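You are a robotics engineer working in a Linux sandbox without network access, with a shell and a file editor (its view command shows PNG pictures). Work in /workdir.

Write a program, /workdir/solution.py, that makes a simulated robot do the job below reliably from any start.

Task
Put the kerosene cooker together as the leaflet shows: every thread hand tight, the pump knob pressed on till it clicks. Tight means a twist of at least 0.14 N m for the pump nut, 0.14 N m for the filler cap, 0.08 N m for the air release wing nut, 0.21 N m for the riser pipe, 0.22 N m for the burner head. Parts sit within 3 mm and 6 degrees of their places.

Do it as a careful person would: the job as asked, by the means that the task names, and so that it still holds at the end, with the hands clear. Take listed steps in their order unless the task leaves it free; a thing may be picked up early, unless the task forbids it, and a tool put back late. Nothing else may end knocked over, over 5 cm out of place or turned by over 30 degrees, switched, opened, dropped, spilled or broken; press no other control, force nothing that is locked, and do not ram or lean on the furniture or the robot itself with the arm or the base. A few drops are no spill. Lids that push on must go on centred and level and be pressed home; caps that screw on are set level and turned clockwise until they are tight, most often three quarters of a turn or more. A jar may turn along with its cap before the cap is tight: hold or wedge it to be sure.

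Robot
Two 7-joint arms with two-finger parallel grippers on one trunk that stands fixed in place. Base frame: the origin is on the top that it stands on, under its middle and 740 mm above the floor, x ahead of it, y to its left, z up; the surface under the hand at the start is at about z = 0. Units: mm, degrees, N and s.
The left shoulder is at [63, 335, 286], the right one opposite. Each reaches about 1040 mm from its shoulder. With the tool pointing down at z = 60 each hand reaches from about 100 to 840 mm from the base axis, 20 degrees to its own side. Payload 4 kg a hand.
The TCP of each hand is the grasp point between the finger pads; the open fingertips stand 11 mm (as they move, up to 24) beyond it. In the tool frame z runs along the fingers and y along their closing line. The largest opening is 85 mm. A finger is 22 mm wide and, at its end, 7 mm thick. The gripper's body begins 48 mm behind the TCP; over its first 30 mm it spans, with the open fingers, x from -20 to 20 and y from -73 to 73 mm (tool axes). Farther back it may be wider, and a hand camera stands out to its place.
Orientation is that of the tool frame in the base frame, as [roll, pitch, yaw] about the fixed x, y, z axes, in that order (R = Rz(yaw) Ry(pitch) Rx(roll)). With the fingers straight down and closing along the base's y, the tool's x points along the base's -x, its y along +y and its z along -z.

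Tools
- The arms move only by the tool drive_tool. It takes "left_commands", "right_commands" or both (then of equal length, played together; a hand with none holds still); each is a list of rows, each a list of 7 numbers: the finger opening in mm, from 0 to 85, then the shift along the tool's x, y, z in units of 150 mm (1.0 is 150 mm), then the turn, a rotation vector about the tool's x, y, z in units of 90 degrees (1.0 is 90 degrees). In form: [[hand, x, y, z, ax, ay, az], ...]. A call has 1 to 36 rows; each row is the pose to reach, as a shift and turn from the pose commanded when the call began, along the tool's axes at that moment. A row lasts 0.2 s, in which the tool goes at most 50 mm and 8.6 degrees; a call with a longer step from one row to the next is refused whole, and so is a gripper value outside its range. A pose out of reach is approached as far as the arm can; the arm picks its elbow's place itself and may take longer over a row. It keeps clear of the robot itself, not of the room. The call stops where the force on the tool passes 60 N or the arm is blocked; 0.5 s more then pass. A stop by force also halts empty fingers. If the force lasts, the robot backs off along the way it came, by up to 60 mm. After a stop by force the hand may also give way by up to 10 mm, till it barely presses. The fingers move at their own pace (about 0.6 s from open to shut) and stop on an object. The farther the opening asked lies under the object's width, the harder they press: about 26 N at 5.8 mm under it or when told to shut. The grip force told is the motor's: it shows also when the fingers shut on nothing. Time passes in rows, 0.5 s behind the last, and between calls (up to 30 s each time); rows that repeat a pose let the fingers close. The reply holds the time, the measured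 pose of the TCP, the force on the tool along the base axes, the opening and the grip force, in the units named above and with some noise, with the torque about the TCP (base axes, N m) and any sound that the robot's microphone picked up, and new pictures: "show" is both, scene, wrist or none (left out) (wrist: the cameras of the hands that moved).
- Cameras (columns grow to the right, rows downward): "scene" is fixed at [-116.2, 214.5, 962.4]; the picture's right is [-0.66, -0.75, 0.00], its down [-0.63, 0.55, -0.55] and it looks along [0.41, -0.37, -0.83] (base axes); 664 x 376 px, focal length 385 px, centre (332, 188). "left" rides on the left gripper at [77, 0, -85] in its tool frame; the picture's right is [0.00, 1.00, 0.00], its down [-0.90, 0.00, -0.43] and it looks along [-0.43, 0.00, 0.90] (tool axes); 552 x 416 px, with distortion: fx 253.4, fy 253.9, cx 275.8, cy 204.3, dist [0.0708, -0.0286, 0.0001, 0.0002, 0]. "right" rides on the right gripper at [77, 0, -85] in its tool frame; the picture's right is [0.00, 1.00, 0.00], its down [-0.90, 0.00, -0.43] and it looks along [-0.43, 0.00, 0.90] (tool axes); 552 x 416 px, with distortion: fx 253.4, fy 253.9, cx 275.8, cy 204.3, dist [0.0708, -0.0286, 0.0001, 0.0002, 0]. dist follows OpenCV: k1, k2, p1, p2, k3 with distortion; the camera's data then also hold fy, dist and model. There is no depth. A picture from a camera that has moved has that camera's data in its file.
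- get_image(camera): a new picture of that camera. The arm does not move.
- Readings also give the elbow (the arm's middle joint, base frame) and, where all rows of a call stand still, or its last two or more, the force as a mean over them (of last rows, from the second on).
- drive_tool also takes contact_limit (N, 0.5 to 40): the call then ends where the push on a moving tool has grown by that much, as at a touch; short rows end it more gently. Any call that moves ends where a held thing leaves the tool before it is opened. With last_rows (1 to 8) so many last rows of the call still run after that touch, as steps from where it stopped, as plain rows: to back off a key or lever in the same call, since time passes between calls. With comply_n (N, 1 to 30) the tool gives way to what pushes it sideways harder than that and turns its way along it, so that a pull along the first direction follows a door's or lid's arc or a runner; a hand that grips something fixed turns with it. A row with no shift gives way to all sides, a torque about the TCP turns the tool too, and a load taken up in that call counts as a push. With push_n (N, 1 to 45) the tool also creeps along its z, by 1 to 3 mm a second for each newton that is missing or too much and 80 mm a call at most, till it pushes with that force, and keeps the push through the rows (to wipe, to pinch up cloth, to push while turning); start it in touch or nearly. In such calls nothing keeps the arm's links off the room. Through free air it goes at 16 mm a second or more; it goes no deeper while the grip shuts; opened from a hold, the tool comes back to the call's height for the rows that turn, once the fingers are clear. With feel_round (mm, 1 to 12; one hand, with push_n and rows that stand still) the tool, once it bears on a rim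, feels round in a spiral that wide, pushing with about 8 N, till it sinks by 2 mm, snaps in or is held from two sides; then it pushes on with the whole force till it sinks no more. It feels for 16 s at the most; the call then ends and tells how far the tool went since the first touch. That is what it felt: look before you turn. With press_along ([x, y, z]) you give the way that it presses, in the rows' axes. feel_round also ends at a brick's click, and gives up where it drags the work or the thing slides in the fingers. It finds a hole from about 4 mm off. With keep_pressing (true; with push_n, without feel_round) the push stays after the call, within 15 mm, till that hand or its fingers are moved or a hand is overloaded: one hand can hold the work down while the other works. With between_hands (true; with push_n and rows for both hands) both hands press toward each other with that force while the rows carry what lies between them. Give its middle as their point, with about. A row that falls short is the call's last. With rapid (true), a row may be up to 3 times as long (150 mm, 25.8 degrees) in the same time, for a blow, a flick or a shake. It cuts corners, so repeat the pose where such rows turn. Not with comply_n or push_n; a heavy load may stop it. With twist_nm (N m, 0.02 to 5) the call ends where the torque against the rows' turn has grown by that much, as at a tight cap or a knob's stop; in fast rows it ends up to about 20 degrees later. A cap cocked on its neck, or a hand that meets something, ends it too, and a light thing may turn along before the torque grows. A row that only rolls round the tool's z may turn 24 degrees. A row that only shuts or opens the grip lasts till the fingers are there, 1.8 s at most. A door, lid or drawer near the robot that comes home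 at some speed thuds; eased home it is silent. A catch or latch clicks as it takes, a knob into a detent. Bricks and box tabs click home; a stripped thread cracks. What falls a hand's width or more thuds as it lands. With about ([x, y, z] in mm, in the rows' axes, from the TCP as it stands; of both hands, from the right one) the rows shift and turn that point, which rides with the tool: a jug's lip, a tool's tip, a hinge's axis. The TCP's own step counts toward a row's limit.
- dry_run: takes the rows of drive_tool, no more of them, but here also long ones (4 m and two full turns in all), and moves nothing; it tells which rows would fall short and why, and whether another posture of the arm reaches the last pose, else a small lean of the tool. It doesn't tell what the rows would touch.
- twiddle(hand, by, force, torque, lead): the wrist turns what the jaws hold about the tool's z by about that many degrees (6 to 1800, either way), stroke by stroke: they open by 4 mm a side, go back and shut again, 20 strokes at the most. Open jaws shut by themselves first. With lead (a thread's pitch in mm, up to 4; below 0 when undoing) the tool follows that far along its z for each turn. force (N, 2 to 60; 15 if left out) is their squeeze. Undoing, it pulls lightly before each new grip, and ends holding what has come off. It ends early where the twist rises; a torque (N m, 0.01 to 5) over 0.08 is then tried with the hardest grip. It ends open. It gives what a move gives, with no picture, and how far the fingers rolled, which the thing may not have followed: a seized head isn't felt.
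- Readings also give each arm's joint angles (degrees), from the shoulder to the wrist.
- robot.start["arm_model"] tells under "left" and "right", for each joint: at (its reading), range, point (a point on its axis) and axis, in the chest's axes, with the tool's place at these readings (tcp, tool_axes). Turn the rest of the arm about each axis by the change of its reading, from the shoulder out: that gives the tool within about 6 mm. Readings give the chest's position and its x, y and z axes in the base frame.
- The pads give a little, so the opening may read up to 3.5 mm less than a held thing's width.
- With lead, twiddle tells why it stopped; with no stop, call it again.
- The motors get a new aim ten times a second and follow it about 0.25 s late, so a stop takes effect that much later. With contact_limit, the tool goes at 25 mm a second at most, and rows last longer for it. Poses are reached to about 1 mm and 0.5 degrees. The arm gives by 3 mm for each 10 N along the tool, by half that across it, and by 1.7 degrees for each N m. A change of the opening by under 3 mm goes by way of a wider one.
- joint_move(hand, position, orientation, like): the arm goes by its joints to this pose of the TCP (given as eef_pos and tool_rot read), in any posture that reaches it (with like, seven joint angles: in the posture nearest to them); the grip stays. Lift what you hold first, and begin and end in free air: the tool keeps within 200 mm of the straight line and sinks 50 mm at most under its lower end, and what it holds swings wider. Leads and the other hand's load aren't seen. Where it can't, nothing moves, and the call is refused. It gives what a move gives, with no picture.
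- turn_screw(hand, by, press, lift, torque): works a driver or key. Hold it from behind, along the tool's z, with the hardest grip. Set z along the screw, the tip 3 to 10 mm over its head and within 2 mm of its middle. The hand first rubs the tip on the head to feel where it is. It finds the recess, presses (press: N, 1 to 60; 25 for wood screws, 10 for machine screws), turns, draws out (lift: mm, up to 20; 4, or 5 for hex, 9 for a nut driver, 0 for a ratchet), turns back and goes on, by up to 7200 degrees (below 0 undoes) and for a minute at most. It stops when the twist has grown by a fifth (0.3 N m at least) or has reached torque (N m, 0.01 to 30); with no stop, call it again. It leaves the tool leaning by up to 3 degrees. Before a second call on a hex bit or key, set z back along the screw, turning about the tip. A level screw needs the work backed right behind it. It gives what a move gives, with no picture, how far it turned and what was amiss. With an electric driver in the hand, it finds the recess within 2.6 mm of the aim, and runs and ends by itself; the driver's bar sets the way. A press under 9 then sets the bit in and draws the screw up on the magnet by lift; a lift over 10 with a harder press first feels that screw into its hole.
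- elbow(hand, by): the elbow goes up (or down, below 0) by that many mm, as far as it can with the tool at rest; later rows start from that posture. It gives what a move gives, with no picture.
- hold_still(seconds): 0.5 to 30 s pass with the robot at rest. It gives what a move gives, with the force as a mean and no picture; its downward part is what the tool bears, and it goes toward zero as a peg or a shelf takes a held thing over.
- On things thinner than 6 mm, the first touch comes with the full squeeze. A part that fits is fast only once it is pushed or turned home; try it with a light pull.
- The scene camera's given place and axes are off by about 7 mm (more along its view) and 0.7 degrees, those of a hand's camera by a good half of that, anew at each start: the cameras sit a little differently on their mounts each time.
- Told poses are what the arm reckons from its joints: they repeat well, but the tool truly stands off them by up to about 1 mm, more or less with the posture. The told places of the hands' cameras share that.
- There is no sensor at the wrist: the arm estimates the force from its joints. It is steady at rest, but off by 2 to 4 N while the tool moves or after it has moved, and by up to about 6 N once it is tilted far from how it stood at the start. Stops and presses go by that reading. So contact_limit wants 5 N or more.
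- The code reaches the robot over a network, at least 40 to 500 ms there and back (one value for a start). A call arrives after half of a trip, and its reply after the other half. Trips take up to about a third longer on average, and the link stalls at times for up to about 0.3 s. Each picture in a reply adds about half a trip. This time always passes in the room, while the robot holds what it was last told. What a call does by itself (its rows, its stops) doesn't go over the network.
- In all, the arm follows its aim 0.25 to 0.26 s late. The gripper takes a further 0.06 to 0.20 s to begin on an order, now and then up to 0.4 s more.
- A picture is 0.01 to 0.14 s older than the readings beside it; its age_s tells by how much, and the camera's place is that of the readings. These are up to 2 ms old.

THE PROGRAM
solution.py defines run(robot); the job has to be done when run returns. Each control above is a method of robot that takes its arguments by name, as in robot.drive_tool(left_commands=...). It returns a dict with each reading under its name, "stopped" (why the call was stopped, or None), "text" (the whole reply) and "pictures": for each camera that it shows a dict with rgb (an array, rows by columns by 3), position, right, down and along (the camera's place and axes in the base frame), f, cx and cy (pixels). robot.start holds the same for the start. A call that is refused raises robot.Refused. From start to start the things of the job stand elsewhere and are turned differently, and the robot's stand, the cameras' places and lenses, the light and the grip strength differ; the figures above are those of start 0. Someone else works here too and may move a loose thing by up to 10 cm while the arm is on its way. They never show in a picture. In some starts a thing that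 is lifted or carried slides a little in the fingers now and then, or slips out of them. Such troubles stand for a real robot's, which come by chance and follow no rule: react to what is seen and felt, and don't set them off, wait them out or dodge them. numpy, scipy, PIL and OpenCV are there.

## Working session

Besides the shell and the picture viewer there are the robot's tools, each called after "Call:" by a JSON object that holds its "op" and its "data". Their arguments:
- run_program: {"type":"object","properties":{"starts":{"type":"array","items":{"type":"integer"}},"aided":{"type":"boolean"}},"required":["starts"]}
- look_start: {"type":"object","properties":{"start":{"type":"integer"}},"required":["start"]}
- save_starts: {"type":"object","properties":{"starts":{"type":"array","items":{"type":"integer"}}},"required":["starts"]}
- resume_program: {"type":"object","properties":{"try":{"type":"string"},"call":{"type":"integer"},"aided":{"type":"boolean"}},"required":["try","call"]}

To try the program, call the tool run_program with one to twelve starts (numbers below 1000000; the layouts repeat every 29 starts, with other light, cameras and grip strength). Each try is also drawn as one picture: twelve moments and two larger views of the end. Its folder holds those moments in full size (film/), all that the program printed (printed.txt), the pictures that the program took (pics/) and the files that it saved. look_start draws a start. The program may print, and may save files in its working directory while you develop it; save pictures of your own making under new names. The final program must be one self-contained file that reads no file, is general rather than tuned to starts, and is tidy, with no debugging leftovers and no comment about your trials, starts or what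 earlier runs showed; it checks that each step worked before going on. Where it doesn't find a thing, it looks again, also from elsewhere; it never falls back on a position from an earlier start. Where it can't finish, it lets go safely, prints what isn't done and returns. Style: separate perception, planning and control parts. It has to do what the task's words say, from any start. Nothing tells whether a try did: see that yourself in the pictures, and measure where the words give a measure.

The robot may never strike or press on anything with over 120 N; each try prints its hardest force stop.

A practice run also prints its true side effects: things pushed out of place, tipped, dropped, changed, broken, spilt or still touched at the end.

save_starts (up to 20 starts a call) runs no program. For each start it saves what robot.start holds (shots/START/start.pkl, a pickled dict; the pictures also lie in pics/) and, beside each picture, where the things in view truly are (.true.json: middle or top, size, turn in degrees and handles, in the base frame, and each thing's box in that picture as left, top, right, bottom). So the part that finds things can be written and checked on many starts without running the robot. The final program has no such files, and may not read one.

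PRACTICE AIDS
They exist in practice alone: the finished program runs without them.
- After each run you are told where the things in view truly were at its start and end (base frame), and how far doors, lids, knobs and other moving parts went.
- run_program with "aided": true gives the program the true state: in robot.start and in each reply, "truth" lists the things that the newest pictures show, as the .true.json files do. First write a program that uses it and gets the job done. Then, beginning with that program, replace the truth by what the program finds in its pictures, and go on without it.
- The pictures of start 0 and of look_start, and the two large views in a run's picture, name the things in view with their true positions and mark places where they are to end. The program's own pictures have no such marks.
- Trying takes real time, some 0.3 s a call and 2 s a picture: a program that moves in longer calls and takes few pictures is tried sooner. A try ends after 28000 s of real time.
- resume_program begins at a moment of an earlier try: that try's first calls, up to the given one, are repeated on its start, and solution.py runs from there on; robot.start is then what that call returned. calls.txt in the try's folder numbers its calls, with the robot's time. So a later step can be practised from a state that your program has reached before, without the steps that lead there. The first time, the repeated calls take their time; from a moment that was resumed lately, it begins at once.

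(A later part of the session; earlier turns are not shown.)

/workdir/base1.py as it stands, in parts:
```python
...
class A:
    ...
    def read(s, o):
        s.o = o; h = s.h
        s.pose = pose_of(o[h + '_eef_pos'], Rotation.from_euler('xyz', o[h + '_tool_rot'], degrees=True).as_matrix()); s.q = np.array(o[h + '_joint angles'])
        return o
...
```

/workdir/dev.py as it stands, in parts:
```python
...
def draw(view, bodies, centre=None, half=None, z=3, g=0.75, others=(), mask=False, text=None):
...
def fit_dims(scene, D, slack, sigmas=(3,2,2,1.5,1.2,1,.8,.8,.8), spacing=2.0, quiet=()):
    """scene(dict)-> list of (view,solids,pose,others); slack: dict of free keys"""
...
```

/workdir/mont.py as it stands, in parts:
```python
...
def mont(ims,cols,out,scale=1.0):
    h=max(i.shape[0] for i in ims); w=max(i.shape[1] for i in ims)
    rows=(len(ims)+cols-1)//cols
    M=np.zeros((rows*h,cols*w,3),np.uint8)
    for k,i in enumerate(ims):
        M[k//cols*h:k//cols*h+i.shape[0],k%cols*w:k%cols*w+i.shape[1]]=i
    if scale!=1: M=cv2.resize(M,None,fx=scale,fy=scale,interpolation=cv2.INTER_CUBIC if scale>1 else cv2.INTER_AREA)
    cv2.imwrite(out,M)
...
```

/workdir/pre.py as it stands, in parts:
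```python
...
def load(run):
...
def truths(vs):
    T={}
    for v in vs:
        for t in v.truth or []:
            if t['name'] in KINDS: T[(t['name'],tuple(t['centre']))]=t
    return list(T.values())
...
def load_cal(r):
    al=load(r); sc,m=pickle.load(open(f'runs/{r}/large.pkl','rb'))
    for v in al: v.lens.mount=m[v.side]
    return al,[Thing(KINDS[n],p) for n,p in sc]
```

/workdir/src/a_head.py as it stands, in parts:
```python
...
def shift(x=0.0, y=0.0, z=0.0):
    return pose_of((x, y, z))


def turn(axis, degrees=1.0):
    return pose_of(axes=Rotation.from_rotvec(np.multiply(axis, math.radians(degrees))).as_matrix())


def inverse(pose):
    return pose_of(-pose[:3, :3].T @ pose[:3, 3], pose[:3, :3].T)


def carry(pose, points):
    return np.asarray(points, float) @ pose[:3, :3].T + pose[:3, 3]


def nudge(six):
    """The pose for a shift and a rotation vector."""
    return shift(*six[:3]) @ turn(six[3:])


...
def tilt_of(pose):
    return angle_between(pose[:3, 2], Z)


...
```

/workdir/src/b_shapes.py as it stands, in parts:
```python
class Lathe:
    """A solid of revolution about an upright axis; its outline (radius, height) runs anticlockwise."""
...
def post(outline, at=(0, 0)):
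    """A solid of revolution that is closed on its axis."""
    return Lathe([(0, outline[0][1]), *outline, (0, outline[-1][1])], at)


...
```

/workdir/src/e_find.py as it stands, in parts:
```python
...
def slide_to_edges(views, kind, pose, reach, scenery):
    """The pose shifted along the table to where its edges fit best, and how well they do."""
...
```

```bash
cd /workdir; cat pre.py dev.py g6.py g7.py g4.py; cat e10.py
```

```text
for _f in ['a_head','b_shapes','c_hand','c_kinds','d_view','e_calib','e_find','f_kin','g_room','h_arm','i_route','j_survey']: exec(open(f'src/{_f}.py').read())
exec(open('dev.py').read())
np.set_printoptions(precision=2,suppress=True,linewidth=170)
def load(run):
    S=pickle.load(open(f'runs/{run}/shots.pkl','rb')); lenses={}; out=[]
    for s in S:
        p=dict(s['picture'])
        if p['rgb'].ndim<3: p['rgb']=cv2.imdecode(p['rgb'],1)
        lens=lenses.setdefault(s['side'],Lens(s['mount']))
        v=View(p,lens,s['tool'],s['width']).mask_fingers(); v.tag=s['tag']; v.side=s['side']; v.truth=s['truth']; out.append(v)
    for h,l in lenses.items(): l.learn_table([v for v in out if v.side==h and v.tag=='first'] or [v for v in out if v.side==h])
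    return out
def show_map(a,shape=Room.SHAPE,top=320):
    im=cv2.applyColorMap(np.clip(a.reshape(shape)/top*255,0,255).astype(np.uint8),cv2.COLORMAP_TURBO)
    return cv2.resize(im[::-1,::-1],None,fx=2,fy=2,interpolation=cv2.INTER_NEAREST)

KINDS={k.name:k for k in globals().copy().values() if isinstance(k,Kind)}; KINDS['cooker tank']=TANK
def truths(vs):
    T={}
    for v in vs:
        for t in v.truth or []:
            if t['name'] in KINDS: T[(t['name'],tuple(t['centre']))]=t
    return list(T.values())
def verdict(th,T):
    if th is None: return 'NONE'
    c=[t for t in T if KINDS[t['name']] is th.kind]
    if not c: return f'{th.kind.name[:9]} q{th.quality:.2f} ?'
    t=min(c,key=lambda t:flat_distance(t['centre'],th.middle)); d=np.linalg.norm(th.middle-t['centre']); dt=tilt_of(th.pose)-t['tilt']
    dy=wrapped(heading(th.pose[:3,0])-t['yaw']+(90 if th.kind is BOARD else 0),th.kind.period) if th.kind.period else 0
    return f"{th.kind.name[-9:]} q{th.quality:.2f} d{d:.0f}"+(f' TILT{tilt_of(th.pose):.0f}/{t["tilt"]}' if t['tilt'] or abs(dt)>3 else '')+(f' yaw{dy:.0f}' if abs(dy)>1.5 else '')
def load_cal(r):
    al=load(r); sc,m=pickle.load(open(f'runs/{r}/large.pkl','rb'))
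    for v in al: v.lens.mount=m[v.side]
    return al,[Thing(KINDS[n],p) for n,p in sc]
import glob,json,pickle,sys,time,os
from mont import mont
def L(f):
    j=json.load(open(f[:-4]+'.json')); j['rgb']=cv2.imread(f)[:,:,::-1].copy(); return j
def draw(view, bodies, centre=None, half=None, z=3, g=0.75, others=(), mask=False, text=None):
    im=(255*(np.clip(view.rgb[:,:,::-1],0,255)/255.)**g).astype(np.uint8)
    if mask: im[view.open==0,2]+=60
    if centre is None: u0=np.zeros(2); size=(im.shape[1]*z,im.shape[0]*z)
    else: u0=view.project(np.array(centre,float))-half; size=(2*half*z,2*half*z)
    im=cv2.warpAffine(im,np.array([[z,0,-u0[0]*z],[0,z,-u0[1]*z]],float),(int(size[0]),int(size[1])),flags=cv2.INTER_CUBIC)
    for solids,pose in bodies:
        _,px,_=contour(view,solids,pose,others)
        for p in (px-u0)*z: cv2.circle(im,(int(p[0]*16),int(p[1]*16)),12 if z>1.5 else 6,(255,0,255),-1,cv2.LINE_AA,4)
    if text: cv2.putText(im,text,(3,12),0,0.45,(0,255,255),1)
    return im
def fit_dims(scene, D, slack, sigmas=(3,2,2,1.5,1.2,1,.8,.8,.8), spacing=2.0, quiet=()):
    """scene(dict)-> list of (view,solids,pose,others); slack: dict of free keys"""
    keys=list(slack); x0=np.array([D[k] for k in keys],float); s=np.array([slack[k] for k in keys],float); x=x0+1e-3*np.random.RandomState(0).rand(len(keys))
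    def ev(x,steps=None):
        out=[];st=[]
        for i,(view,solids,pose,others) in enumerate(scene({**D,**dict(zip(keys,x))})):
            eye=carry(inverse(pose),view.eye)
            step=spacing*np.linalg.norm(eye)/view.focal[0] if steps is None else steps[i]; st.append(step)
            p,t,o=map(np.concatenate,zip(*(q.edges(eye,step) for q in solids)))
            out.append((view,solids,pose,others,p,t,o,view.project(carry(pose,p))))
        return out,st
    for sg in sigmas:
        base,st=ev(x); K=[];N=[];M=[];Cl=[]
        for view,solids,pose,others,p,t,o,px in base:
            keep=view.shows(px)&~hidden(carry(pose,p+.25*o),view.eye,[(solids,pose),*others])
            n=unit(view.project(carry(pose,p+.1*t))-px)[:,::-1]*[1,-1]
            off,cl=nearest_edges(view,px[keep],n[keep],sg); K.append(keep);N.append(n[keep]);M.append(-off);Cl.append(cl)
        miss=np.concatenate(M); cl=np.concatenate(Cl); J=[]
        for e in np.eye(len(x)):
            o2,_=ev(x+1e-7*e,st)
            J.append(np.concatenate([((b[7][k]-a[7][k])*n).sum(1)/1e-7 if len(a[7])==len(b[7]) else np.zeros(k.sum()) for a,b,k,n in zip(base,o2,K,N)]))
        J=np.array(J).T
        for _ in range(4):
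            w=cl/(1+(miss/(.6*sg))**2)**2
            H=J.T@(w[:,None]*J)+np.diag(s**-2.); d=-np.linalg.solve(H,J.T@(w*miss)+(x-x0)/s**2); x=x+d; miss=miss+J@d
    print('support %.2f'%np.mean(cl*np.exp(-.5*(miss/.8)**2)), {k:round(float(v),2) for k,v in zip(keys,x) if not k.startswith('_')})
    return {**D,**dict(zip(keys,x))}
exec(open('pre.py').read())
ims=[]
for r in sys.argv[1:]:
    al=load(r); T=truths(al); vs=[v for v in al if v.tag in('first','survey')]; t0=time.time()
    room=Room([0,0,900])
    for v in vs: room.carve(v)
    room.refresh()
    ch=Chart(vs,(400,-150),850,5.0); sc=[]
    for kind,h in ((TANK,55),(BOARD,8),(RACK,38),(PAN_SUPPORT,4)):
        th=find_large(vs,ch,kind,h,sc); print(verdict(th,T),end=' | '); sc+=[th] if th else []
    print('%.0fs'%(time.time()-t0))
    for h in ('left','right'):
        tv=[v for v in al if v.tag=='tank' and v.side==h]
        if len(tv)>=2: sc[0].pose,f=calibrate_on_tank(tv,sc[0].pose,sc[1:]); print('  cal',f.values[3:],round(f.support,2),verdict(sc[0],T))
    pickle.dump(([(t.kind.name,t.pose) for t in sc],{v.side:v.lens.mount for v in al}),open(f'runs/{r}/large.pkl','wb'))
exec(open('pre.py').read())
ims=[]
for r in sys.argv[1:]:
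    al,sc=load_cal(r); T=truths(al); vs=[v for v in al if v.tag in('first','survey')]; t0=time.time()
    room=Room([0,0,900])
    for v in vs: room.carve(v)
    for t in sc: room.explain(t.points,20)
    room.refresh()
    big=cKDTree(np.concatenate([t.points[:,:2] for t in sc if t.kind is not BOARD])); inl=room.inland().reshape(room.SHAPE)
    tall=ndimage.binary_dilation(ndimage.binary_opening(room.heights>=150,np.ones((9,9))),iterations=1)
    def allowed(c):
        i=tuple(np.round((c[:2]-room.CORNER)/10).astype(int))
        return big.query(c[:2])[0]>9 and inl[i]>5 and not tall[i] and min(flat_distance(c,f) for f in ((60,330),(60,-330),(-10,0)))>58 and flat_distance(c,sc[0].middle)<620
    ch=Chart(vs,sc[0].middle,630,3.0)
    things,spots,odd=find_small(vs,ch,SMALL_PARTS,sc,allowed)
    chosen=[]
    for t in sorted(things,key=lambda t:-t.quality):
        if all(t.kind is not u.kind and flat_distance(t.middle,u.middle)>18 for u in chosen): chosen.append(t)
    def rival(t): return max([u.quality for u in things if u is not t and (u.kind is t.kind)!=(flat_distance(t.middle,u.middle)<18)]+[0])
    print(r,len(spots),'spots',len(things),'things %.0fs'%(time.time()-t0),' | '.join(verdict(t,T)+' r%.2f'%rival(t) for t in chosen))
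    pickle.dump([(t.kind.name,t.pose) for t in chosen],open(f'runs/{r}/small.pkl','wb'))
    im=cv2.cvtColor(np.uint8(np.clip(odd*400,0,255)),cv2.COLOR_GRAY2BGR)
    for s in spots: c=(s-ch.cells[0,0])/3; cv2.circle(im,(int(c[1]),int(c[0])),8,(0,0,255),1)
    for t in T:
        if KINDS[t['name']] in SMALL_PARTS: c=(np.array(t['centre'])-ch.cells[0,0])/3; cv2.circle(im,(int(c[1]),int(c[0])),11,(0,255,0),1)
    ims.append(im[::-1,::-1][60:-40])
mont(ims,4,'tmp/m1.png')
exec(open('pre.py').read())
def truth_of(v,name):
    t=[t for t in v.truth if t['name']==name]
    return min(t,key=lambda t:np.linalg.norm(np.array(t['centre'])-v.tool[:3,3])) if t else None
if __name__=='__main__':
  ims=[]
  for k,name,n in ((9,'burner head',4),(24,'burner head',4),(2,'riser pipe',4),(3,'inner burner cap',4),(4,'pump knob',4),(9,'fibre washer',2),(2,'fibre washer',2),(24,'air release wing nut',2),(0,'pump plunger',1),(0,'priming dish',2),(9,'pump knob',1),(3,'riser pipe',1),(3,'pump nut',1)):
    vs=[v for v in load(f'016_start{k}') if v.tag.endswith(name)][-n:]
    for v in vs:
        t=truth_of(v,name)
        if t: ims.append(draw(v,[],t['centre'],50,2,.6))
  mont(ims,8,'tmp/m1.png')
def tpose(t):
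    return shift(*t['centre'][:2], t['foot_top_z'][0]) @ turn(Z, t['yaw'])
def high(a, g):
    g = g.copy()
    while a.linkage.solve(g) is None and g[2, 3] > 150: g[2, 3] -= 10
    return g
def run(robot):
    try: job(robot)
    finally: pickle.dump(SHOTS, open('shots.pkl', 'wb'))
def job(robot):
    arms = {h: Arm(robot, h, robot.start) for h in ('left', 'right')}
    known = {t['name']: t for t in robot.start['truth']}
    tank = tpose(known['cooker tank'])
    park = {}
    for h, a in arms.items():
        sg = 1 if h == 'left' else -1
        park[h] = hand_at(a.linkage.shoulder * [1,1,0] + 350 * bearing(25 * sg) + [0,0,330], 25 * sg)
        a.swing(park[h])
    for h, a in arms.items():
        az = heading(tank[:3, 3] - a.linkage.shoulder)
        a.swing(hand_at([*tank[:2, 3], 300], az + 135))
        g = hand_at([*tank[:2, 3], 165], az + 135)
        a.glide(g)
        vs = [a.look('cal')]
        for w in (85, 45, 12):
            a.opening = w; a.step([0, 0, 0, 0, 0, 90], rest=1); vs.append(a.look('cal'))
            for t in a.truth: known[t['name']] = t
        f = calibrate_on_pads(vs[1:]); log('pads', f)
        for v in vs: v.mask_fingers()
        T = lambda v: tank @ shift(v[0], v[1], v[9]) @ turn(Z, v[2])
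        f = fit_edges(lambda v: [(w, TANK, remounted(w, nudge(v[3:9]), T(v)), ()) for w in vs], np.zeros(10), [1,1,1,3,3,3,.6,.6,.6,.01], (6,5,4,3,2,1.5,1,.8,.8))
        a.lens.mount = a.lens.mount @ nudge(f.values[3:9]); tank = T(f.values); log('tank', f.values)
        a.opening = 85; a.step([0, 0, -135, 0, 0, 0]); a.swing(park[h])
    L, R = arms['left'], arms['right']
    placed = []
    def locate(a, key, cam, guess=None):
        for attempt in range(3):
            P = tpose(known[NAMES[key]]) if guess is None else guess
            top = known[NAMES[key]]['foot_top_z'][1]
            a.swing(high(a, hand_at([*P[:2, 3], max(300, top + 100)], cam)))
            g = hand_at([*(P[:2, 3] - 40 * bearing(cam)[:2]), top + 70], cam)
            if a.linkage.solve(g) is None: g = hand_at([*P[:2, 3], top + 70], cam)
            a.glide(g); vs = [a.look(key).mask_fingers()]
            g = hand_at([*P[:2, 3], top + 40], cam); a.glide(g); vs.append(a.look(key).mask_fingers())
            ts = [t for t in a.truth if t['name'] == NAMES[key]]
            if ts:
                t = min(ts, key=lambda t: flat_distance(t['centre'], P[:, 3])); known[NAMES[key]] = t
                if flat_distance(t['centre'], P[:, 3]) > 3: log('MOVED'); a.step([0, 0, -100, 0, 0, 0]); guess = None; continue
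            T = lambda v: shift(*v[:3]) @ P @ turn(Z, v[3])
            f = fit_edges(lambda v: [(w, SH[key], T(v), ()) for w in vs], np.zeros(4), [2, 2, .3, 2 if key in ('wing', 'pan') else .01])
            log('locate', key, f.values, round(f.support, 2)); return T(f.values)
    def pick(a, key, tipz, width, cam=None, guess=None, at=np.eye(4), gap=16):
        P = tpose(known[NAMES[key]]) if guess is None else guess
        az = heading(P[:3, 3] - a.linkage.shoulder)
        cam = az if cam is None else cam
        a.opening = min(85, width + gap)
        P = locate(a, key, cam, guess)
        g = hand_at(carry(P @ at, [0, 0, tipz + fingertip(width)]), cam)
        a.glide(g @ shift(z=-12)); a.glide(g, contact_limit=8)
        a.grip(0); a.say('shut', g)
        held = inverse(a.pose) @ P
        held[1, 3] = 0 if at is not None and np.allclose(at, np.eye(4)) else held[1, 3]
        a.step([0, 0, -60, 0, 0, 0], pace=15); v = a.look(key + ' held').mask_fingers()
        f = fit_edges(lambda x: [(v, SH[key], v.tool @ held @ nudge(x), ())], np.zeros(6), [1.5, 1.5, 1, 1, 1, .01])
        log('in hand', held[:3, 3], f.values, round(f.support, 2))
        a.glide(high(a, shift(z=(430 if key == 'leg' else 330) - a.pose[2, 3]) @ a.pose))
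        return held
    def hover(a, key, held, seat, above, turn_in=0, cam=None):
        nonlocal tank
        p = carry(tank, seat)
        cam = heading(p - a.linkage.shoulder) + turn_in if cam is None else cam
        def goal(dz):
            g = hand_at(carry(tank, seat) + [0, 0, dz], cam); g[:3, 3] -= g[:3, :3] @ held[:3, 3]; return g
        g = goal(0); g[2, 3] = max(330, g[2, 3] + 130 if key == 'leg' else 0); a.swing(high(a, g))
        a.glide(goal(above + 25)); v = a.look(key + ' hover').mask_fingers()
        T = lambda v: tank @ shift(*v[:3]) @ turn(Z, v[3])
        f = fit_edges(lambda x: [(v, TANK, T(x), [(SH[key], v.tool @ held)] + [(s, tank @ q) for s, q in placed])], np.zeros(4), [1.5, 1.5, .5, 1])
        tank = T(f.values); log('tank', f.values)
        f = fit_edges(lambda x: [(v, SH[key], v.tool @ held @ nudge(x), ())], np.zeros(6), [1.5, 1.5, 1, 1, 1, .01])
        log('in hand', held[:3, 3], f.values, round(f.support, 2))
        a.glide(goal(above))
        a.look(key + ' low')
    def base_z(a, held): return (a.pose @ held)[2, 3]
    def lower(a, held, dist, limit=6):
        a.step([0, 0, dist, 0, 0, 0], pace=2, contact_limit=limit); a.say('lowered'); log('   part z', base_z(a, held))
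    def leave(a, key, width, seat):
        a.grip(min(85, width + 12)); a.step([0, 0, -50, 0, 0, 0]); a.look(key + ' left')
        log('TRUTH', [(t['centre'], t['foot_top_z'], t['yaw'], t['tilt']) for t in a.truth if t['name'] in (NAMES[key], 'cooker tank')], 'seat', carry(tank, seat))
        a.step([0, 0, a.pose[2, 3] - max(330, a.pose[2, 3] + 10), 0, 0, 0]); placed.append((SH[key], shift(*seat)))
    def screw(a, key, held, torque):
        for k in range(4):
            a.note(robot.twiddle(hand=a.side, by=720, force=20, torque=torque, lead=1.5)); a.say('twiddle'); log(a.reply['text'][:700]); a.opening = a.width
            a.look(key + ' screwed'); log('TRUTH', [t for t in a.truth if t['name'] in (NAMES[key], 'cooker tank')])
            if a.reply['stopped']: break

    def arm_for(key):
        t = known[NAMES[key]]
        order = sorted(arms.values(), key=lambda a: flat_distance(t['centre'], a.linkage.shoulder))
        for a in order:
            if all(a.linkage.solve(hand_at([*t['centre'][:2], z], heading(np.array(t['centre']) - a.linkage.shoulder))) is not None for z in (t['foot_top_z'][1] + 10, 250)):
                for b in arms.values():
                    if b is not a and flat_distance(b.pose[:, 3], park[b.side][:, 3]) > 20: b.swing(park[b.side])
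                return a
    def tr(a, n):
        a.look(n + ' turning'); return [(t['yaw'], t['foot_top_z'][0], t['tilt']) for N in (NAMES[n], 'cooker tank') for t in a.truth if t['name'] == N]
    def creep(a, n, count, deg):
        out = []
        for k in range(count):
            a.drive([[0, 0, 0, 0, 0, deg]] * 2); ts = [a.torque[2]]; heard = a.reply.get('heard', '')
            if k % 2: t = tr(a, n); out.append(f"{heading(a.pose[:3, 0]):.0f}:{ts[0]},{a.torque[2]} {heard} {t[0][0] if t else ''}/{t[-1][0] if t else ''}")
            else: out.append(f'{ts[0]} {heard}')
        log(n, ' | '.join(out)); a.say('crept')
    def strokes(a, n, sweep, pitch, gap, count, twist=0.12):
        base = a.aim.copy(); total = 0
        for k in range(count):
            a.step([0, 0, pitch * sweep / 360, 0, 0, sweep], twist_nm=twist)
            done = (heading(base[:3, 0]) - heading(a.pose[:3, 0]) + 10) % 360 - 10; total += done
            if k == 0 or a.reply['stopped']: log(n, 'stroke', k, round(total), a.pose[:3, 3], a.width, a.force, a.torque[2], a.reply.get('heard', ''), (a.reply['stopped'] or '')[:50])
            if a.reply['stopped']: break
            a.grip(gap); a.step([0, 0, 0, 0, 0, -sweep - 4]); a.step([0, 0, 0, 0, 0, 4]); a.grip(0)
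        log(tr(a, n))

    a = arm_for('washer'); held = pick(a, 'washer', -2, 24.8, cam=0)
    hover(a, 'washer', held, (0, 0, 85.4), 14); lower(a, held, 16); leave(a, 'washer', 24.8, (0, 0, 85.4))
    a = arm_for('riser'); held = pick(a, 'riser', 4, 27.5)
    hover(a, 'riser', held, (0, 0, 93.7), 4, turn_in=90); lower(a, held, 14)
    strokes(a, 'riser', 180, 1.25, 34, 16); creep(a, 'riser', 12, 3); leave(a, 'riser', 27.5, (0, 0, 88.4))
    a = arm_for('dish'); held = pick(a, 'dish', 2, 52)
    hover(a, 'dish', held, (0, 0, 152), 5); lower(a, held, 22); leave(a, 'dish', 52, (0, 0, 139.4))
    a = arm_for('head'); held = pick(a, 'head', 32, 50)
    hover(a, 'head', held, (0, 0, 152), 5, turn_in=90); lower(a, held, 20)
    strokes(a, 'head', 180, 1.25, 57, 16); creep(a, 'head', 12, 3); leave(a, 'head', 50, (0, 0, 141.4))
    a = arm_for('inner'); held = pick(a, 'inner', 9, 27)
    hover(a, 'inner', held, (0, 0, 194), 5); lower(a, held, 25); leave(a, 'inner', 27, (0, 0, 180))
    a = arm_for('outer'); held = pick(a, 'outer', 12, 42)
    hover(a, 'outer', held, (0, 0, 203), 5); lower(a, held, 35); leave(a, 'outer', 42, (0, 0, 180))
    R.swing(park['right']); a = L
    legs = [t for t in robot.start['truth'] if t['name'] == 'cooker leg']
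    az0 = heading(tank[:3, 3] - a.linkage.shoulder)
    for k, t in zip(sorted(range(4), key=lambda k: -flat_distance(carry(tank, 97 * bearing(45 + 90 * k)), a.linkage.shoulder)), legs):
        known['cooker leg'] = t; az = heading(np.array(t['centre']) - a.linkage.shoulder)
        held = pick(a, 'leg', 155, 12, cam=az + wrapped(t['yaw'] - az, 180), gap=14)
        seat = 97 * bearing(45 + 90 * k) + [0, 0, 75]
        hover(a, 'leg', held, seat, 5); lower(a, held, 70); leave(a, 'leg', 12, seat - [0, 0, 55])
        a.glide(high(a, shift(z=80) @ a.aim))
    t = known['pan support']; az = heading(np.array(t['centre']) - a.linkage.shoulder); cam = az + wrapped(t['yaw'] - az, 90)
    at = turn(Z, cam - t['yaw']) @ shift(x=-56)
    held = pick(a, 'pan', 8, 4, cam=cam, at=at); a.note(robot.hold_still(seconds=2)); a.say('weight')
    a.glide(high(a, shift(z=70) @ a.aim))
    ty = heading(tank[:3, 0])
    hover(a, 'pan', held, (0, 0, 222), 12, cam=az0 + wrapped(ty - az0, 90)); lower(a, held, 32); leave(a, 'pan', 4, (0, 0, 205))
```

```bash
cd /workdir; cat > g8.py <<'EOF'
exec(open('pre.py').read())
from collections import Counter
for k in (21,0,9,18,2,3,4,24):
    S=pickle.load(open(f'runs/016_start{k}/shots.pkl','rb'))
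    print(k, dict(Counter(s['tag'].split(' ',1)[-1] for s in S if ' ' in s['tag'])))
for r in ('009_start14','011_start14','013_start4'):
    S=pickle.load(open(f'runs/{r}/shots.pkl','rb')); print(r, dict(Counter(s['tag'] for s in S)))
T=truths(load('016_start9'))
for t in T: print(t['name'],t['size'],t['foot_top_z'],t['tilt'])
EOF
python g8.py; cat mont.py
```

```text
21 {}
0 {'priming dish': 4, 'riser pipe': 3, 'pan support': 2, 'pump nut': 2, 'pump plunger': 1}
9 {'burner head': 4, 'priming dish': 2, 'fibre washer': 1, 'pump knob': 2}
18 {'burner head': 4, 'priming dish': 2, 'pan support': 2}
2 {'riser pipe': 4, 'cooker leg': 2, 'filler cap': 2, 'fibre washer': 2}
3 {'inner burner cap': 4, 'riser pipe': 2, 'pump nut': 2, 'pan support': 2}
4 {'pump knob': 4, 'inner burner cap': 2, 'riser pipe': 2}
24 {'burner head': 4, 'pan support': 2, 'air release wing nut': 2}
009_start14 {'cal': 8, '': 1, 'washer': 2, 'washer held': 1, 'washer hover': 1, 'washer low': 1, 'washer left': 1, 'plunger': 2, 'plunger held': 1, 'plunger hover': 1, 'plunger low': 1, 'plunger left': 1, 'filler': 2, 'filler held': 1, 'filler hover': 1, 'filler low': 1, 'filler screwed': 2, 'filler left': 1, 'nut': 6, 'nut held': 1, 'nut hover': 1, 'nut low': 1, 'nut screwed': 2, 'nut left': 1, 'knob': 2, 'knob held': 1, 'knob hover': 1, 'knob low': 1, 'knob left': 1, 'riser': 2, 'riser held': 1, 'riser hover': 1, 'riser low': 1, 'riser screwed': 1, 'riser left': 1, 'wing': 2, 'wing held': 1, 'wing hover': 1, 'wing low': 1, 'wing left': 1}
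011_start14 {'wing turning': 8, 'riser': 2, 'riser held': 1, 'riser hover': 1, 'riser low': 1, 'riser turning': 6, 'riser left': 1, 'dish': 2, 'dish held': 1, 'dish hover': 1, 'dish low': 1, 'dish left': 1}
013_start4 {'cal': 8, 'washer': 2, 'washer held': 1, 'washer hover': 1, 'washer low': 1, 'washer left': 1, 'riser': 2, 'riser held': 1, 'riser hover': 1, 'riser low': 1, 'riser turning': 7, 'riser left': 1, 'dish': 2, 'dish held': 1, 'dish hover': 1, 'dish low': 1, 'dish left': 1, 'head': 2, 'head held': 1, 'head hover': 1, 'head low': 1, 'head turning': 7, 'head left': 1, 'inner': 4, 'inner held': 1, 'inner hover': 1, 'inner low': 1, 'inner left': 1, 'outer': 2, 'outer held': 1, 'outer hover': 1, 'outer low': 1, 'outer left': 1, 'leg': 8, 'leg held': 4, 'leg hover': 4, 'leg low': 4, 'leg left': 4, 'pan': 2, 'pan held': 1, 'pan hover': 1, 'pan low': 1, 'pan left': 1}
cooker tank [170.0, 170.0, 113.0] [0.0, 113.0] 0
pump plunger [15.0, 15.0, 80.0] [6.0, 86.0] 0
fibre washer [25.0, 24.0, 3.0] [16.0, 19.0] 0
inner burner cap [27.0, 27.0, 21.0] [0.0, 21.0] 0
outer burner cap [42.0, 42.0, 29.0] [0.0, 29.0] 0
cooker leg [12.0, 12.0, 199.0] [6.0, 205.0] 0
cooker leg [12.0, 12.0, 199.0] [6.0, 205.0] 0
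cooker leg [12.0, 12.0, 199.0] [6.0, 205.0] 0
cooker leg [12.0, 12.0, 199.0] [6.0, 205.0] 0
pan support [210.0, 210.0, 22.0] [0.0, 22.0] 0
pump nut [32.0, 32.0, 15.0] [0.0, 15.0] 0
pump knob [26.0, 26.0, 25.0] [0.0, 25.0] 0
filler cap [35.0, 35.0, 17.0] [0.0, 17.0] 0
air release wing nut [26.0, 13.0, 28.0] [0.0, 28.0] 0
riser pipe [28.0, 27.0, 63.0] [8.0, 71.0] 0
burner head [50.0, 50.0, 52.0] [-13.0, 53.0] 70
priming dish [52.0, 52.0, 13.0] [0.0, 13.0] 0
import sys,cv2,numpy as np,glob
def mont(ims,cols,out,scale=1.0):
    h=max(i.shape[0] for i in ims); w=max(i.shape[1] for i in ims)
    rows=(len(ims)+cols-1)//cols
    M=np.zeros((rows*h,cols*w,3),np.uint8)
    for k,i in enumerate(ims):
        M[k//cols*h:k//cols*h+i.shape[0],k%cols*w:k%cols*w+i.shape[1]]=i
    if scale!=1: M=cv2.resize(M,None,fx=scale,fy=scale,interpolation=cv2.INTER_CUBIC if scale>1 else cv2.INTER_AREA)
    cv2.imwrite(out,M)
def load(f,g=0.8):
    im=cv2.imread(f); im=(255*(im/255.)**g).astype(np.uint8)
    cv2.putText(im,f.split('/')[-1][:-4],(3,12),0,0.45,(0,255,255),1); return im
if __name__=='__main__':
    out,cols,scale=sys.argv[1],int(sys.argv[2]),float(sys.argv[3])
    mont([load(f) for f in sys.argv[4:]],cols,out,scale)
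```

```bash
cd /workdir; cat > g8.py <<'EOF'
exec(open('pre.py').read())
def truth_of(v,name):
    t=[t for t in v.truth if t['name']==name]
    return min(t,key=lambda t:np.linalg.norm(np.array(t['centre'])-v.tool[:3,3])) if t else None
ims=[]
for k in (9,18,24):
    vs=[v for v in load(f'016_start{k}') if v.tag.endswith('burner head')]
    for v in vs:
        t=truth_of(v,'burner head'); ims.append(draw(v,[],t['centre'],55,3,.55))
vs=[v for v in load('013_start4') if v.tag.startswith('head')]
for v in vs[:5]+vs[-1:]:
    t=truth_of(v,'burner head'); 
    if t: ims.append(draw(v,[],t['centre'],55,3,.55) if 0 else cv2.resize(draw(v,[],t['centre'],80,3,.55),(330,330)))
mont(ims,6,'tmp/m1.png',0.9)
EOF
python g8.py
```

```text
Traceback (most recent call last):
  File "/workdir/g8.py", line 9, in <module>
    t=truth_of(v,'burner head'); ims.append(draw(v,[],t['centre'],55,3,.55))
                                                      ~^^^^^^^^^^
TypeError: 'NoneType' object is not subscriptable
```

View /workdir/tmp/m1.png

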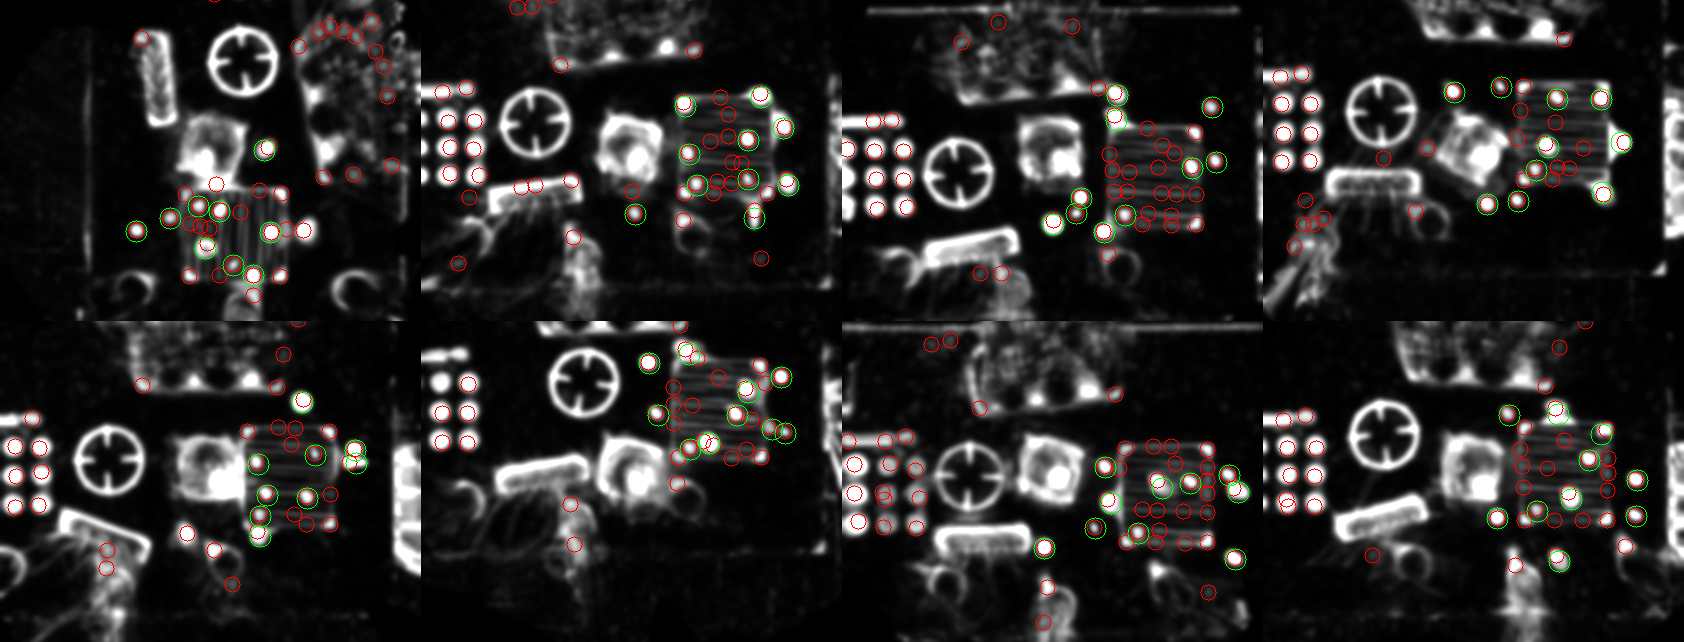

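```bash
cd /workdir; cat > g8.py <<'EOF'
exec(open('pre.py').read())
def truth_of(vs,v,name):
    t=[t for w in [v]+vs for t in w.truth if t['name']==name]
    return t[0] if t else None
ims=[]
for k in (9,18,24):
    vs=[v for v in load(f'016_start{k}') if v.tag.endswith('burner head')]
    for v in vs:
        t=truth_of(vs,v,'burner head'); ims.append(draw(v,[],t['centre'],55,3,.55))
vs=[v for v in load('013_start4') if v.tag.startswith('head')]
for v in vs[:5]+vs[-1:]:
    t=truth_of(vs,v,'burner head'); 
    if t: ims.append(cv2.resize(draw(v,[],t['centre'],80,3,.55),(330,330)))
mont(ims,6,'tmp/m1.png',0.9)
EOF
python g8.py
```

```text
Traceback (most recent call last):
  File "/workdir/g8.py", line 9, in <module>
    t=truth_of(vs,v,'burner head'); ims.append(draw(v,[],t['centre'],55,3,.55))
                                                         ~^^^^^^^^^^
TypeError: 'NoneType' object is not subscriptable
```

View /workdir/tmp/m1.png

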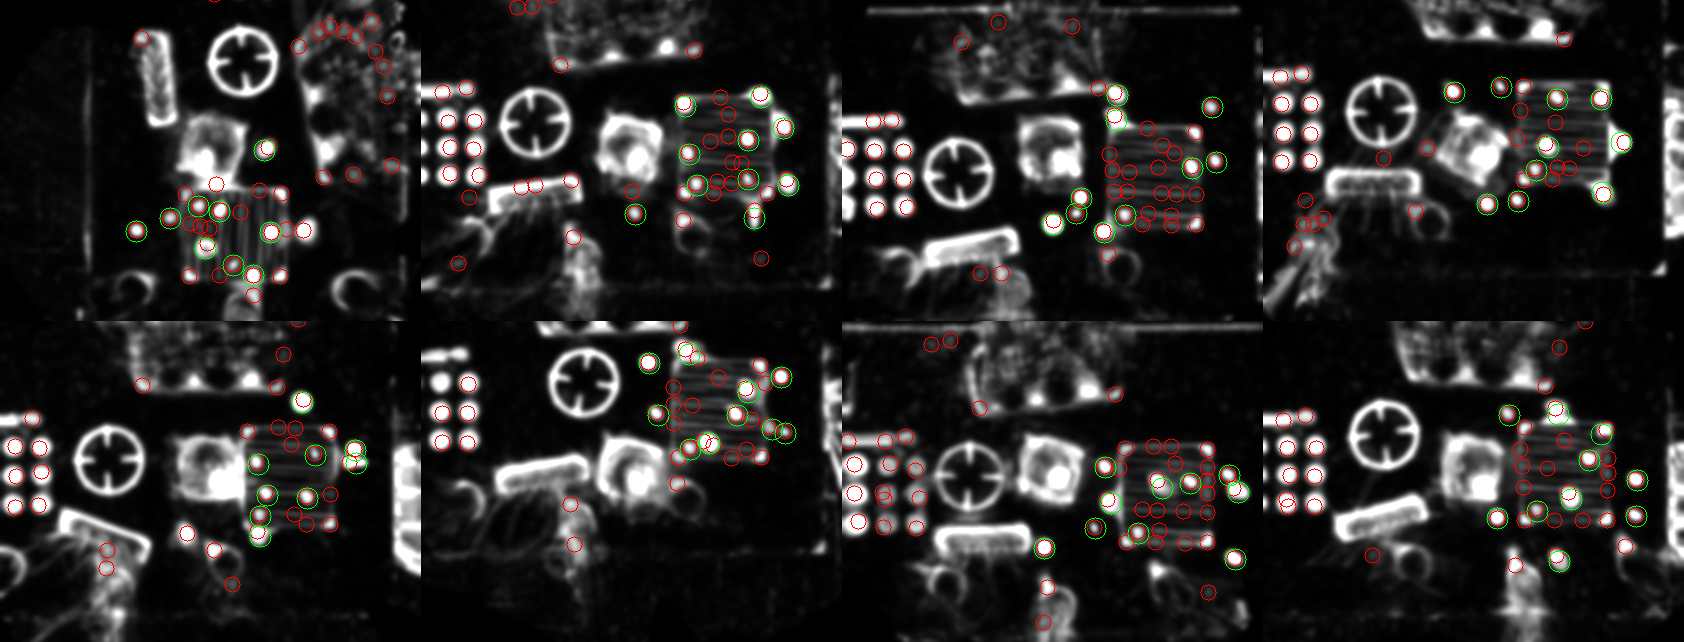

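```bash
cd /workdir; cat > g8.py <<'EOF'
exec(open('pre.py').read())
def truth_of(al,v,name):
    i=al.index(v)
    t=[t for w in al[i::-1]+al[i:] for t in w.truth or [] if t['name']==name]
    return t[0] if t else None
if __name__=='__main__':
  ims=[]
  for k in (9,18,24):
    al=load(f'016_start{k}'); vs=[v for v in al if v.tag.endswith('burner head')]
    for v in vs:
        t=truth_of(al,v,'burner head'); ims.append(draw(v,[],t['centre'],55,3,.55))
  al=load('013_start4'); vs=[v for v in al if v.tag.startswith('head')]
  for v in vs[:5]+vs[-1:]:
    t=truth_of(al,v,'burner head'); 
    if t: ims.append(cv2.resize(draw(v,[],t['centre'],80,3,.55),(330,330)))
  mont(ims,6,'tmp/m1.png',0.8)
EOF
python g8.py && echo ok
```

```text
ok
```

View /workdir/tmp/m1.png

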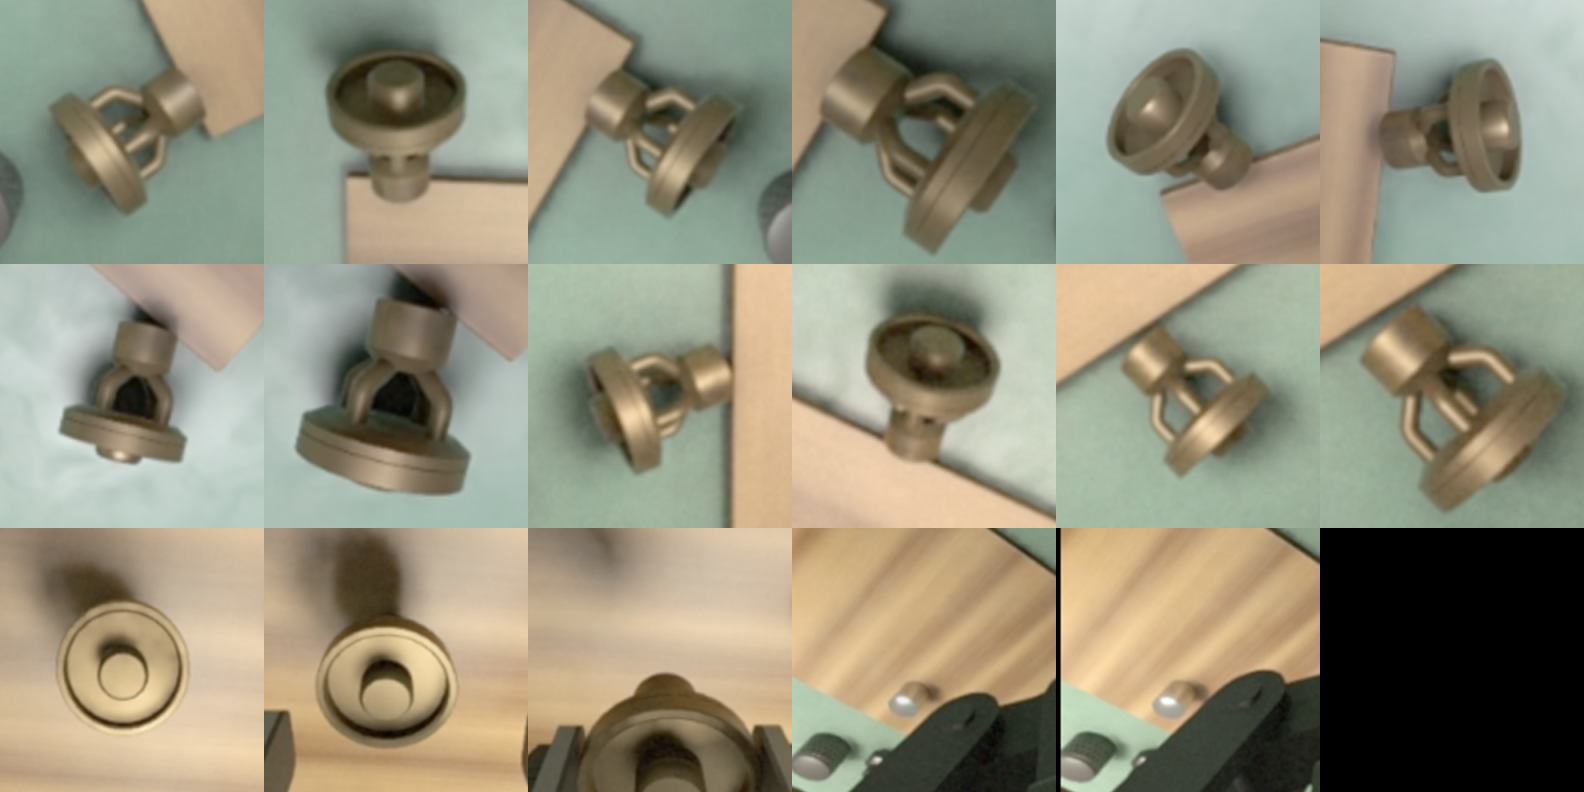

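```bash
cd /workdir; cat > g9.py <<'EOF'
exec(open('g8.py').read().split("if __name__")[0])
def instances(name, runs=(0,9,18,2,3,4,24)):
    out=[]
    for k in runs:
        al,sc=load_cal(f'016_start{k}'); vs=[v for v in al if v.tag.endswith(name)]
        if vs: out.append((k,vs,sc,truth_of(al,vs[-1],name)))
    return out
def guess(kind,vs,sc,t):
    best=None
    spins=np.arange(0,360,12) if t['tilt'] and t['tilt']<170 else [0]
    for s in spins:
        P=shift(*t['centre'])@turn(Z,s)@turn(X,t['tilt'])@turn(Z,t['yaw'] if kind.period else 0)@shift(*-kind.middle)
        P,m=slide_to_edges(vs,kind,P,5,sc)
        if best is None or m>best[1]: best=P,m
    return best[0]
def refit(kind,make,D,slack,inst,out='tmp/m1.png',half=50,cols=8):
    P=[guess(kind,vs,sc,t) for k,vs,sc,t in inst]; D=dict(D); slack=dict(slack)
    for i,(k,vs,sc,t) in enumerate(inst):
        lv=t['tilt'] in (0,180)
        for j in range(6): D[f'_{i}{j}']=0.; slack[f'_{i}{j}']=[2,2,.05 if lv else 1.5,.01 if lv else 3,.01 if lv else 3,5][j]
    def pose(d,i):
        c=shift(*carry(P[i],kind.middle)); return c@nudge([d[f'_{i}{j}'] for j in range(6)])@inverse(c)@P[i]
    def scene(d):
        s=make(d); return [(v,s,pose(d,i),()) for i,(k,vs,sc,t) in enumerate(inst) for v in vs]
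    D=fit_dims(scene,D,slack,sigmas=(5,4,3,3,2,2,1.5,1.2,1,.8,.8))
    for i,(k,vs,sc,t) in enumerate(inst): print(k,'tilt',round(tilt_of(pose(D,i)),1),t['tilt'],carry(pose(D,i),kind.middle)-t['centre'])
    return [draw(v,[(s,p)],carry(p,kind.middle),half,2,.55) for v,s,p,_ in scene(D)]
if __name__=='__main__':
  ims=refit(HEAD,lambda d:[post([(d['r0'],0),(d['r0'],d['z0'])]),post([(25,d['z1']),(25,d['z2']),(d['r2'],d['z2']),(d['r2'],d['z3']),(d['r3'],d['z3']),(d['r3'],52)])],
     dict(r0=11,z0=16,z1=36,z2=46,r2=22,z3=40,r3=9.5),dict(r0=1,z0=2,z1=2,z2=2,r2=1,z3=1,r3=1),instances('burner head'))
  ims+=refit(RISER,lambda d:[post([(d['r0'],0),(d['r0'],d['z0']),(d['r1'],d['z0']),(d['r1'],d['z1']),(d['r2'],d['z1']),(d['r2'],d['z2']),(d['r3'],d['z2']),(d['r3'],63)])],
     dict(r0=13.7,z0=15,r1=6.5,z1=47,r2=10.5,z2=51,r3=4.5),dict(r0=1,z0=2,z1=2,z2=2,r2=1,r1=1,r3=1),instances('riser pipe'))
  ims+=refit(INNER_CAP,lambda d:[Lathe([(0, 18), (d['ri'], 18), (d['ri'], 0), (13.5, 0), (13.5, d['z1']), (d['r2'], 21), (0, 21)])],
     dict(ri=10.5,z1=19,r2=8),dict(ri=1,z1=1,r2=2),instances('inner burner cap'))
  ims+=refit(KNOB,lambda d:[post([(d['ri'], 8), (d['ri'], 0), (d['r0'], 0), (d['r0'], d['z0']), (13, d['z1']), (13, d['z2']), (d['r3'], 25)])],
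     dict(ri=3,r0=7.5,z0=9,z1=12.5,z2=20,r3=8),dict(ri=1,r0=1,z0=1.5,z1=1.5,z2=1.5,r3=2),instances('pump knob'))
  mont(ims,8,'tmp/m1.png')
EOF
python g9.py
```

```text
support 0.63 {'r0': 11.49, 'z0': 18.38, 'z1': 36.34, 'z2': 46.46, 'r2': 24.32, 'z3': 42.9, 'r3': 9.27}
9 tilt 71.4 70 [ 0.05 -0.56 -0.69]
18 tilt 72.0 71 [ 0.29  0.01 -0.48]
24 tilt 73.6 71 [ 0.16  0.06 -0.96]
support 0.73 {'r0': 13.57, 'z0': 13.77, 'z1': 46.73, 'z2': 49.8, 'r2': 10.36, 'r1': 6.73, 'r3': 4.39}
0 tilt 94.5 94 [ 0.26 -0.11 -0.22]
2 tilt 94.4 94 [ 0.16 -0.19  0.21]
3 tilt 0.0 0 [0.83 0.21 0.  ]
4 tilt 0.0 0 [-1.41 -0.26 -0.  ]
support 0.61 {'ri': 9.5, 'z1': 18.36, 'r2': 8.11}
3 tilt 89.1 90 [ 0.6  -1.27  0.75]
4 tilt 0.0 0 [-1.11  0.39 -0.  ]
support 0.75 {'ri': 4.26, 'r0': 7.66, 'z0': 8.67, 'z1': 12.35, 'z2': 20.3, 'r3': 9.13}
9 tilt 0.0 0 [-0.38 -0.51 -0.  ]
4 tilt 180.0 180 [-1.15  1.12 -0.01]
```

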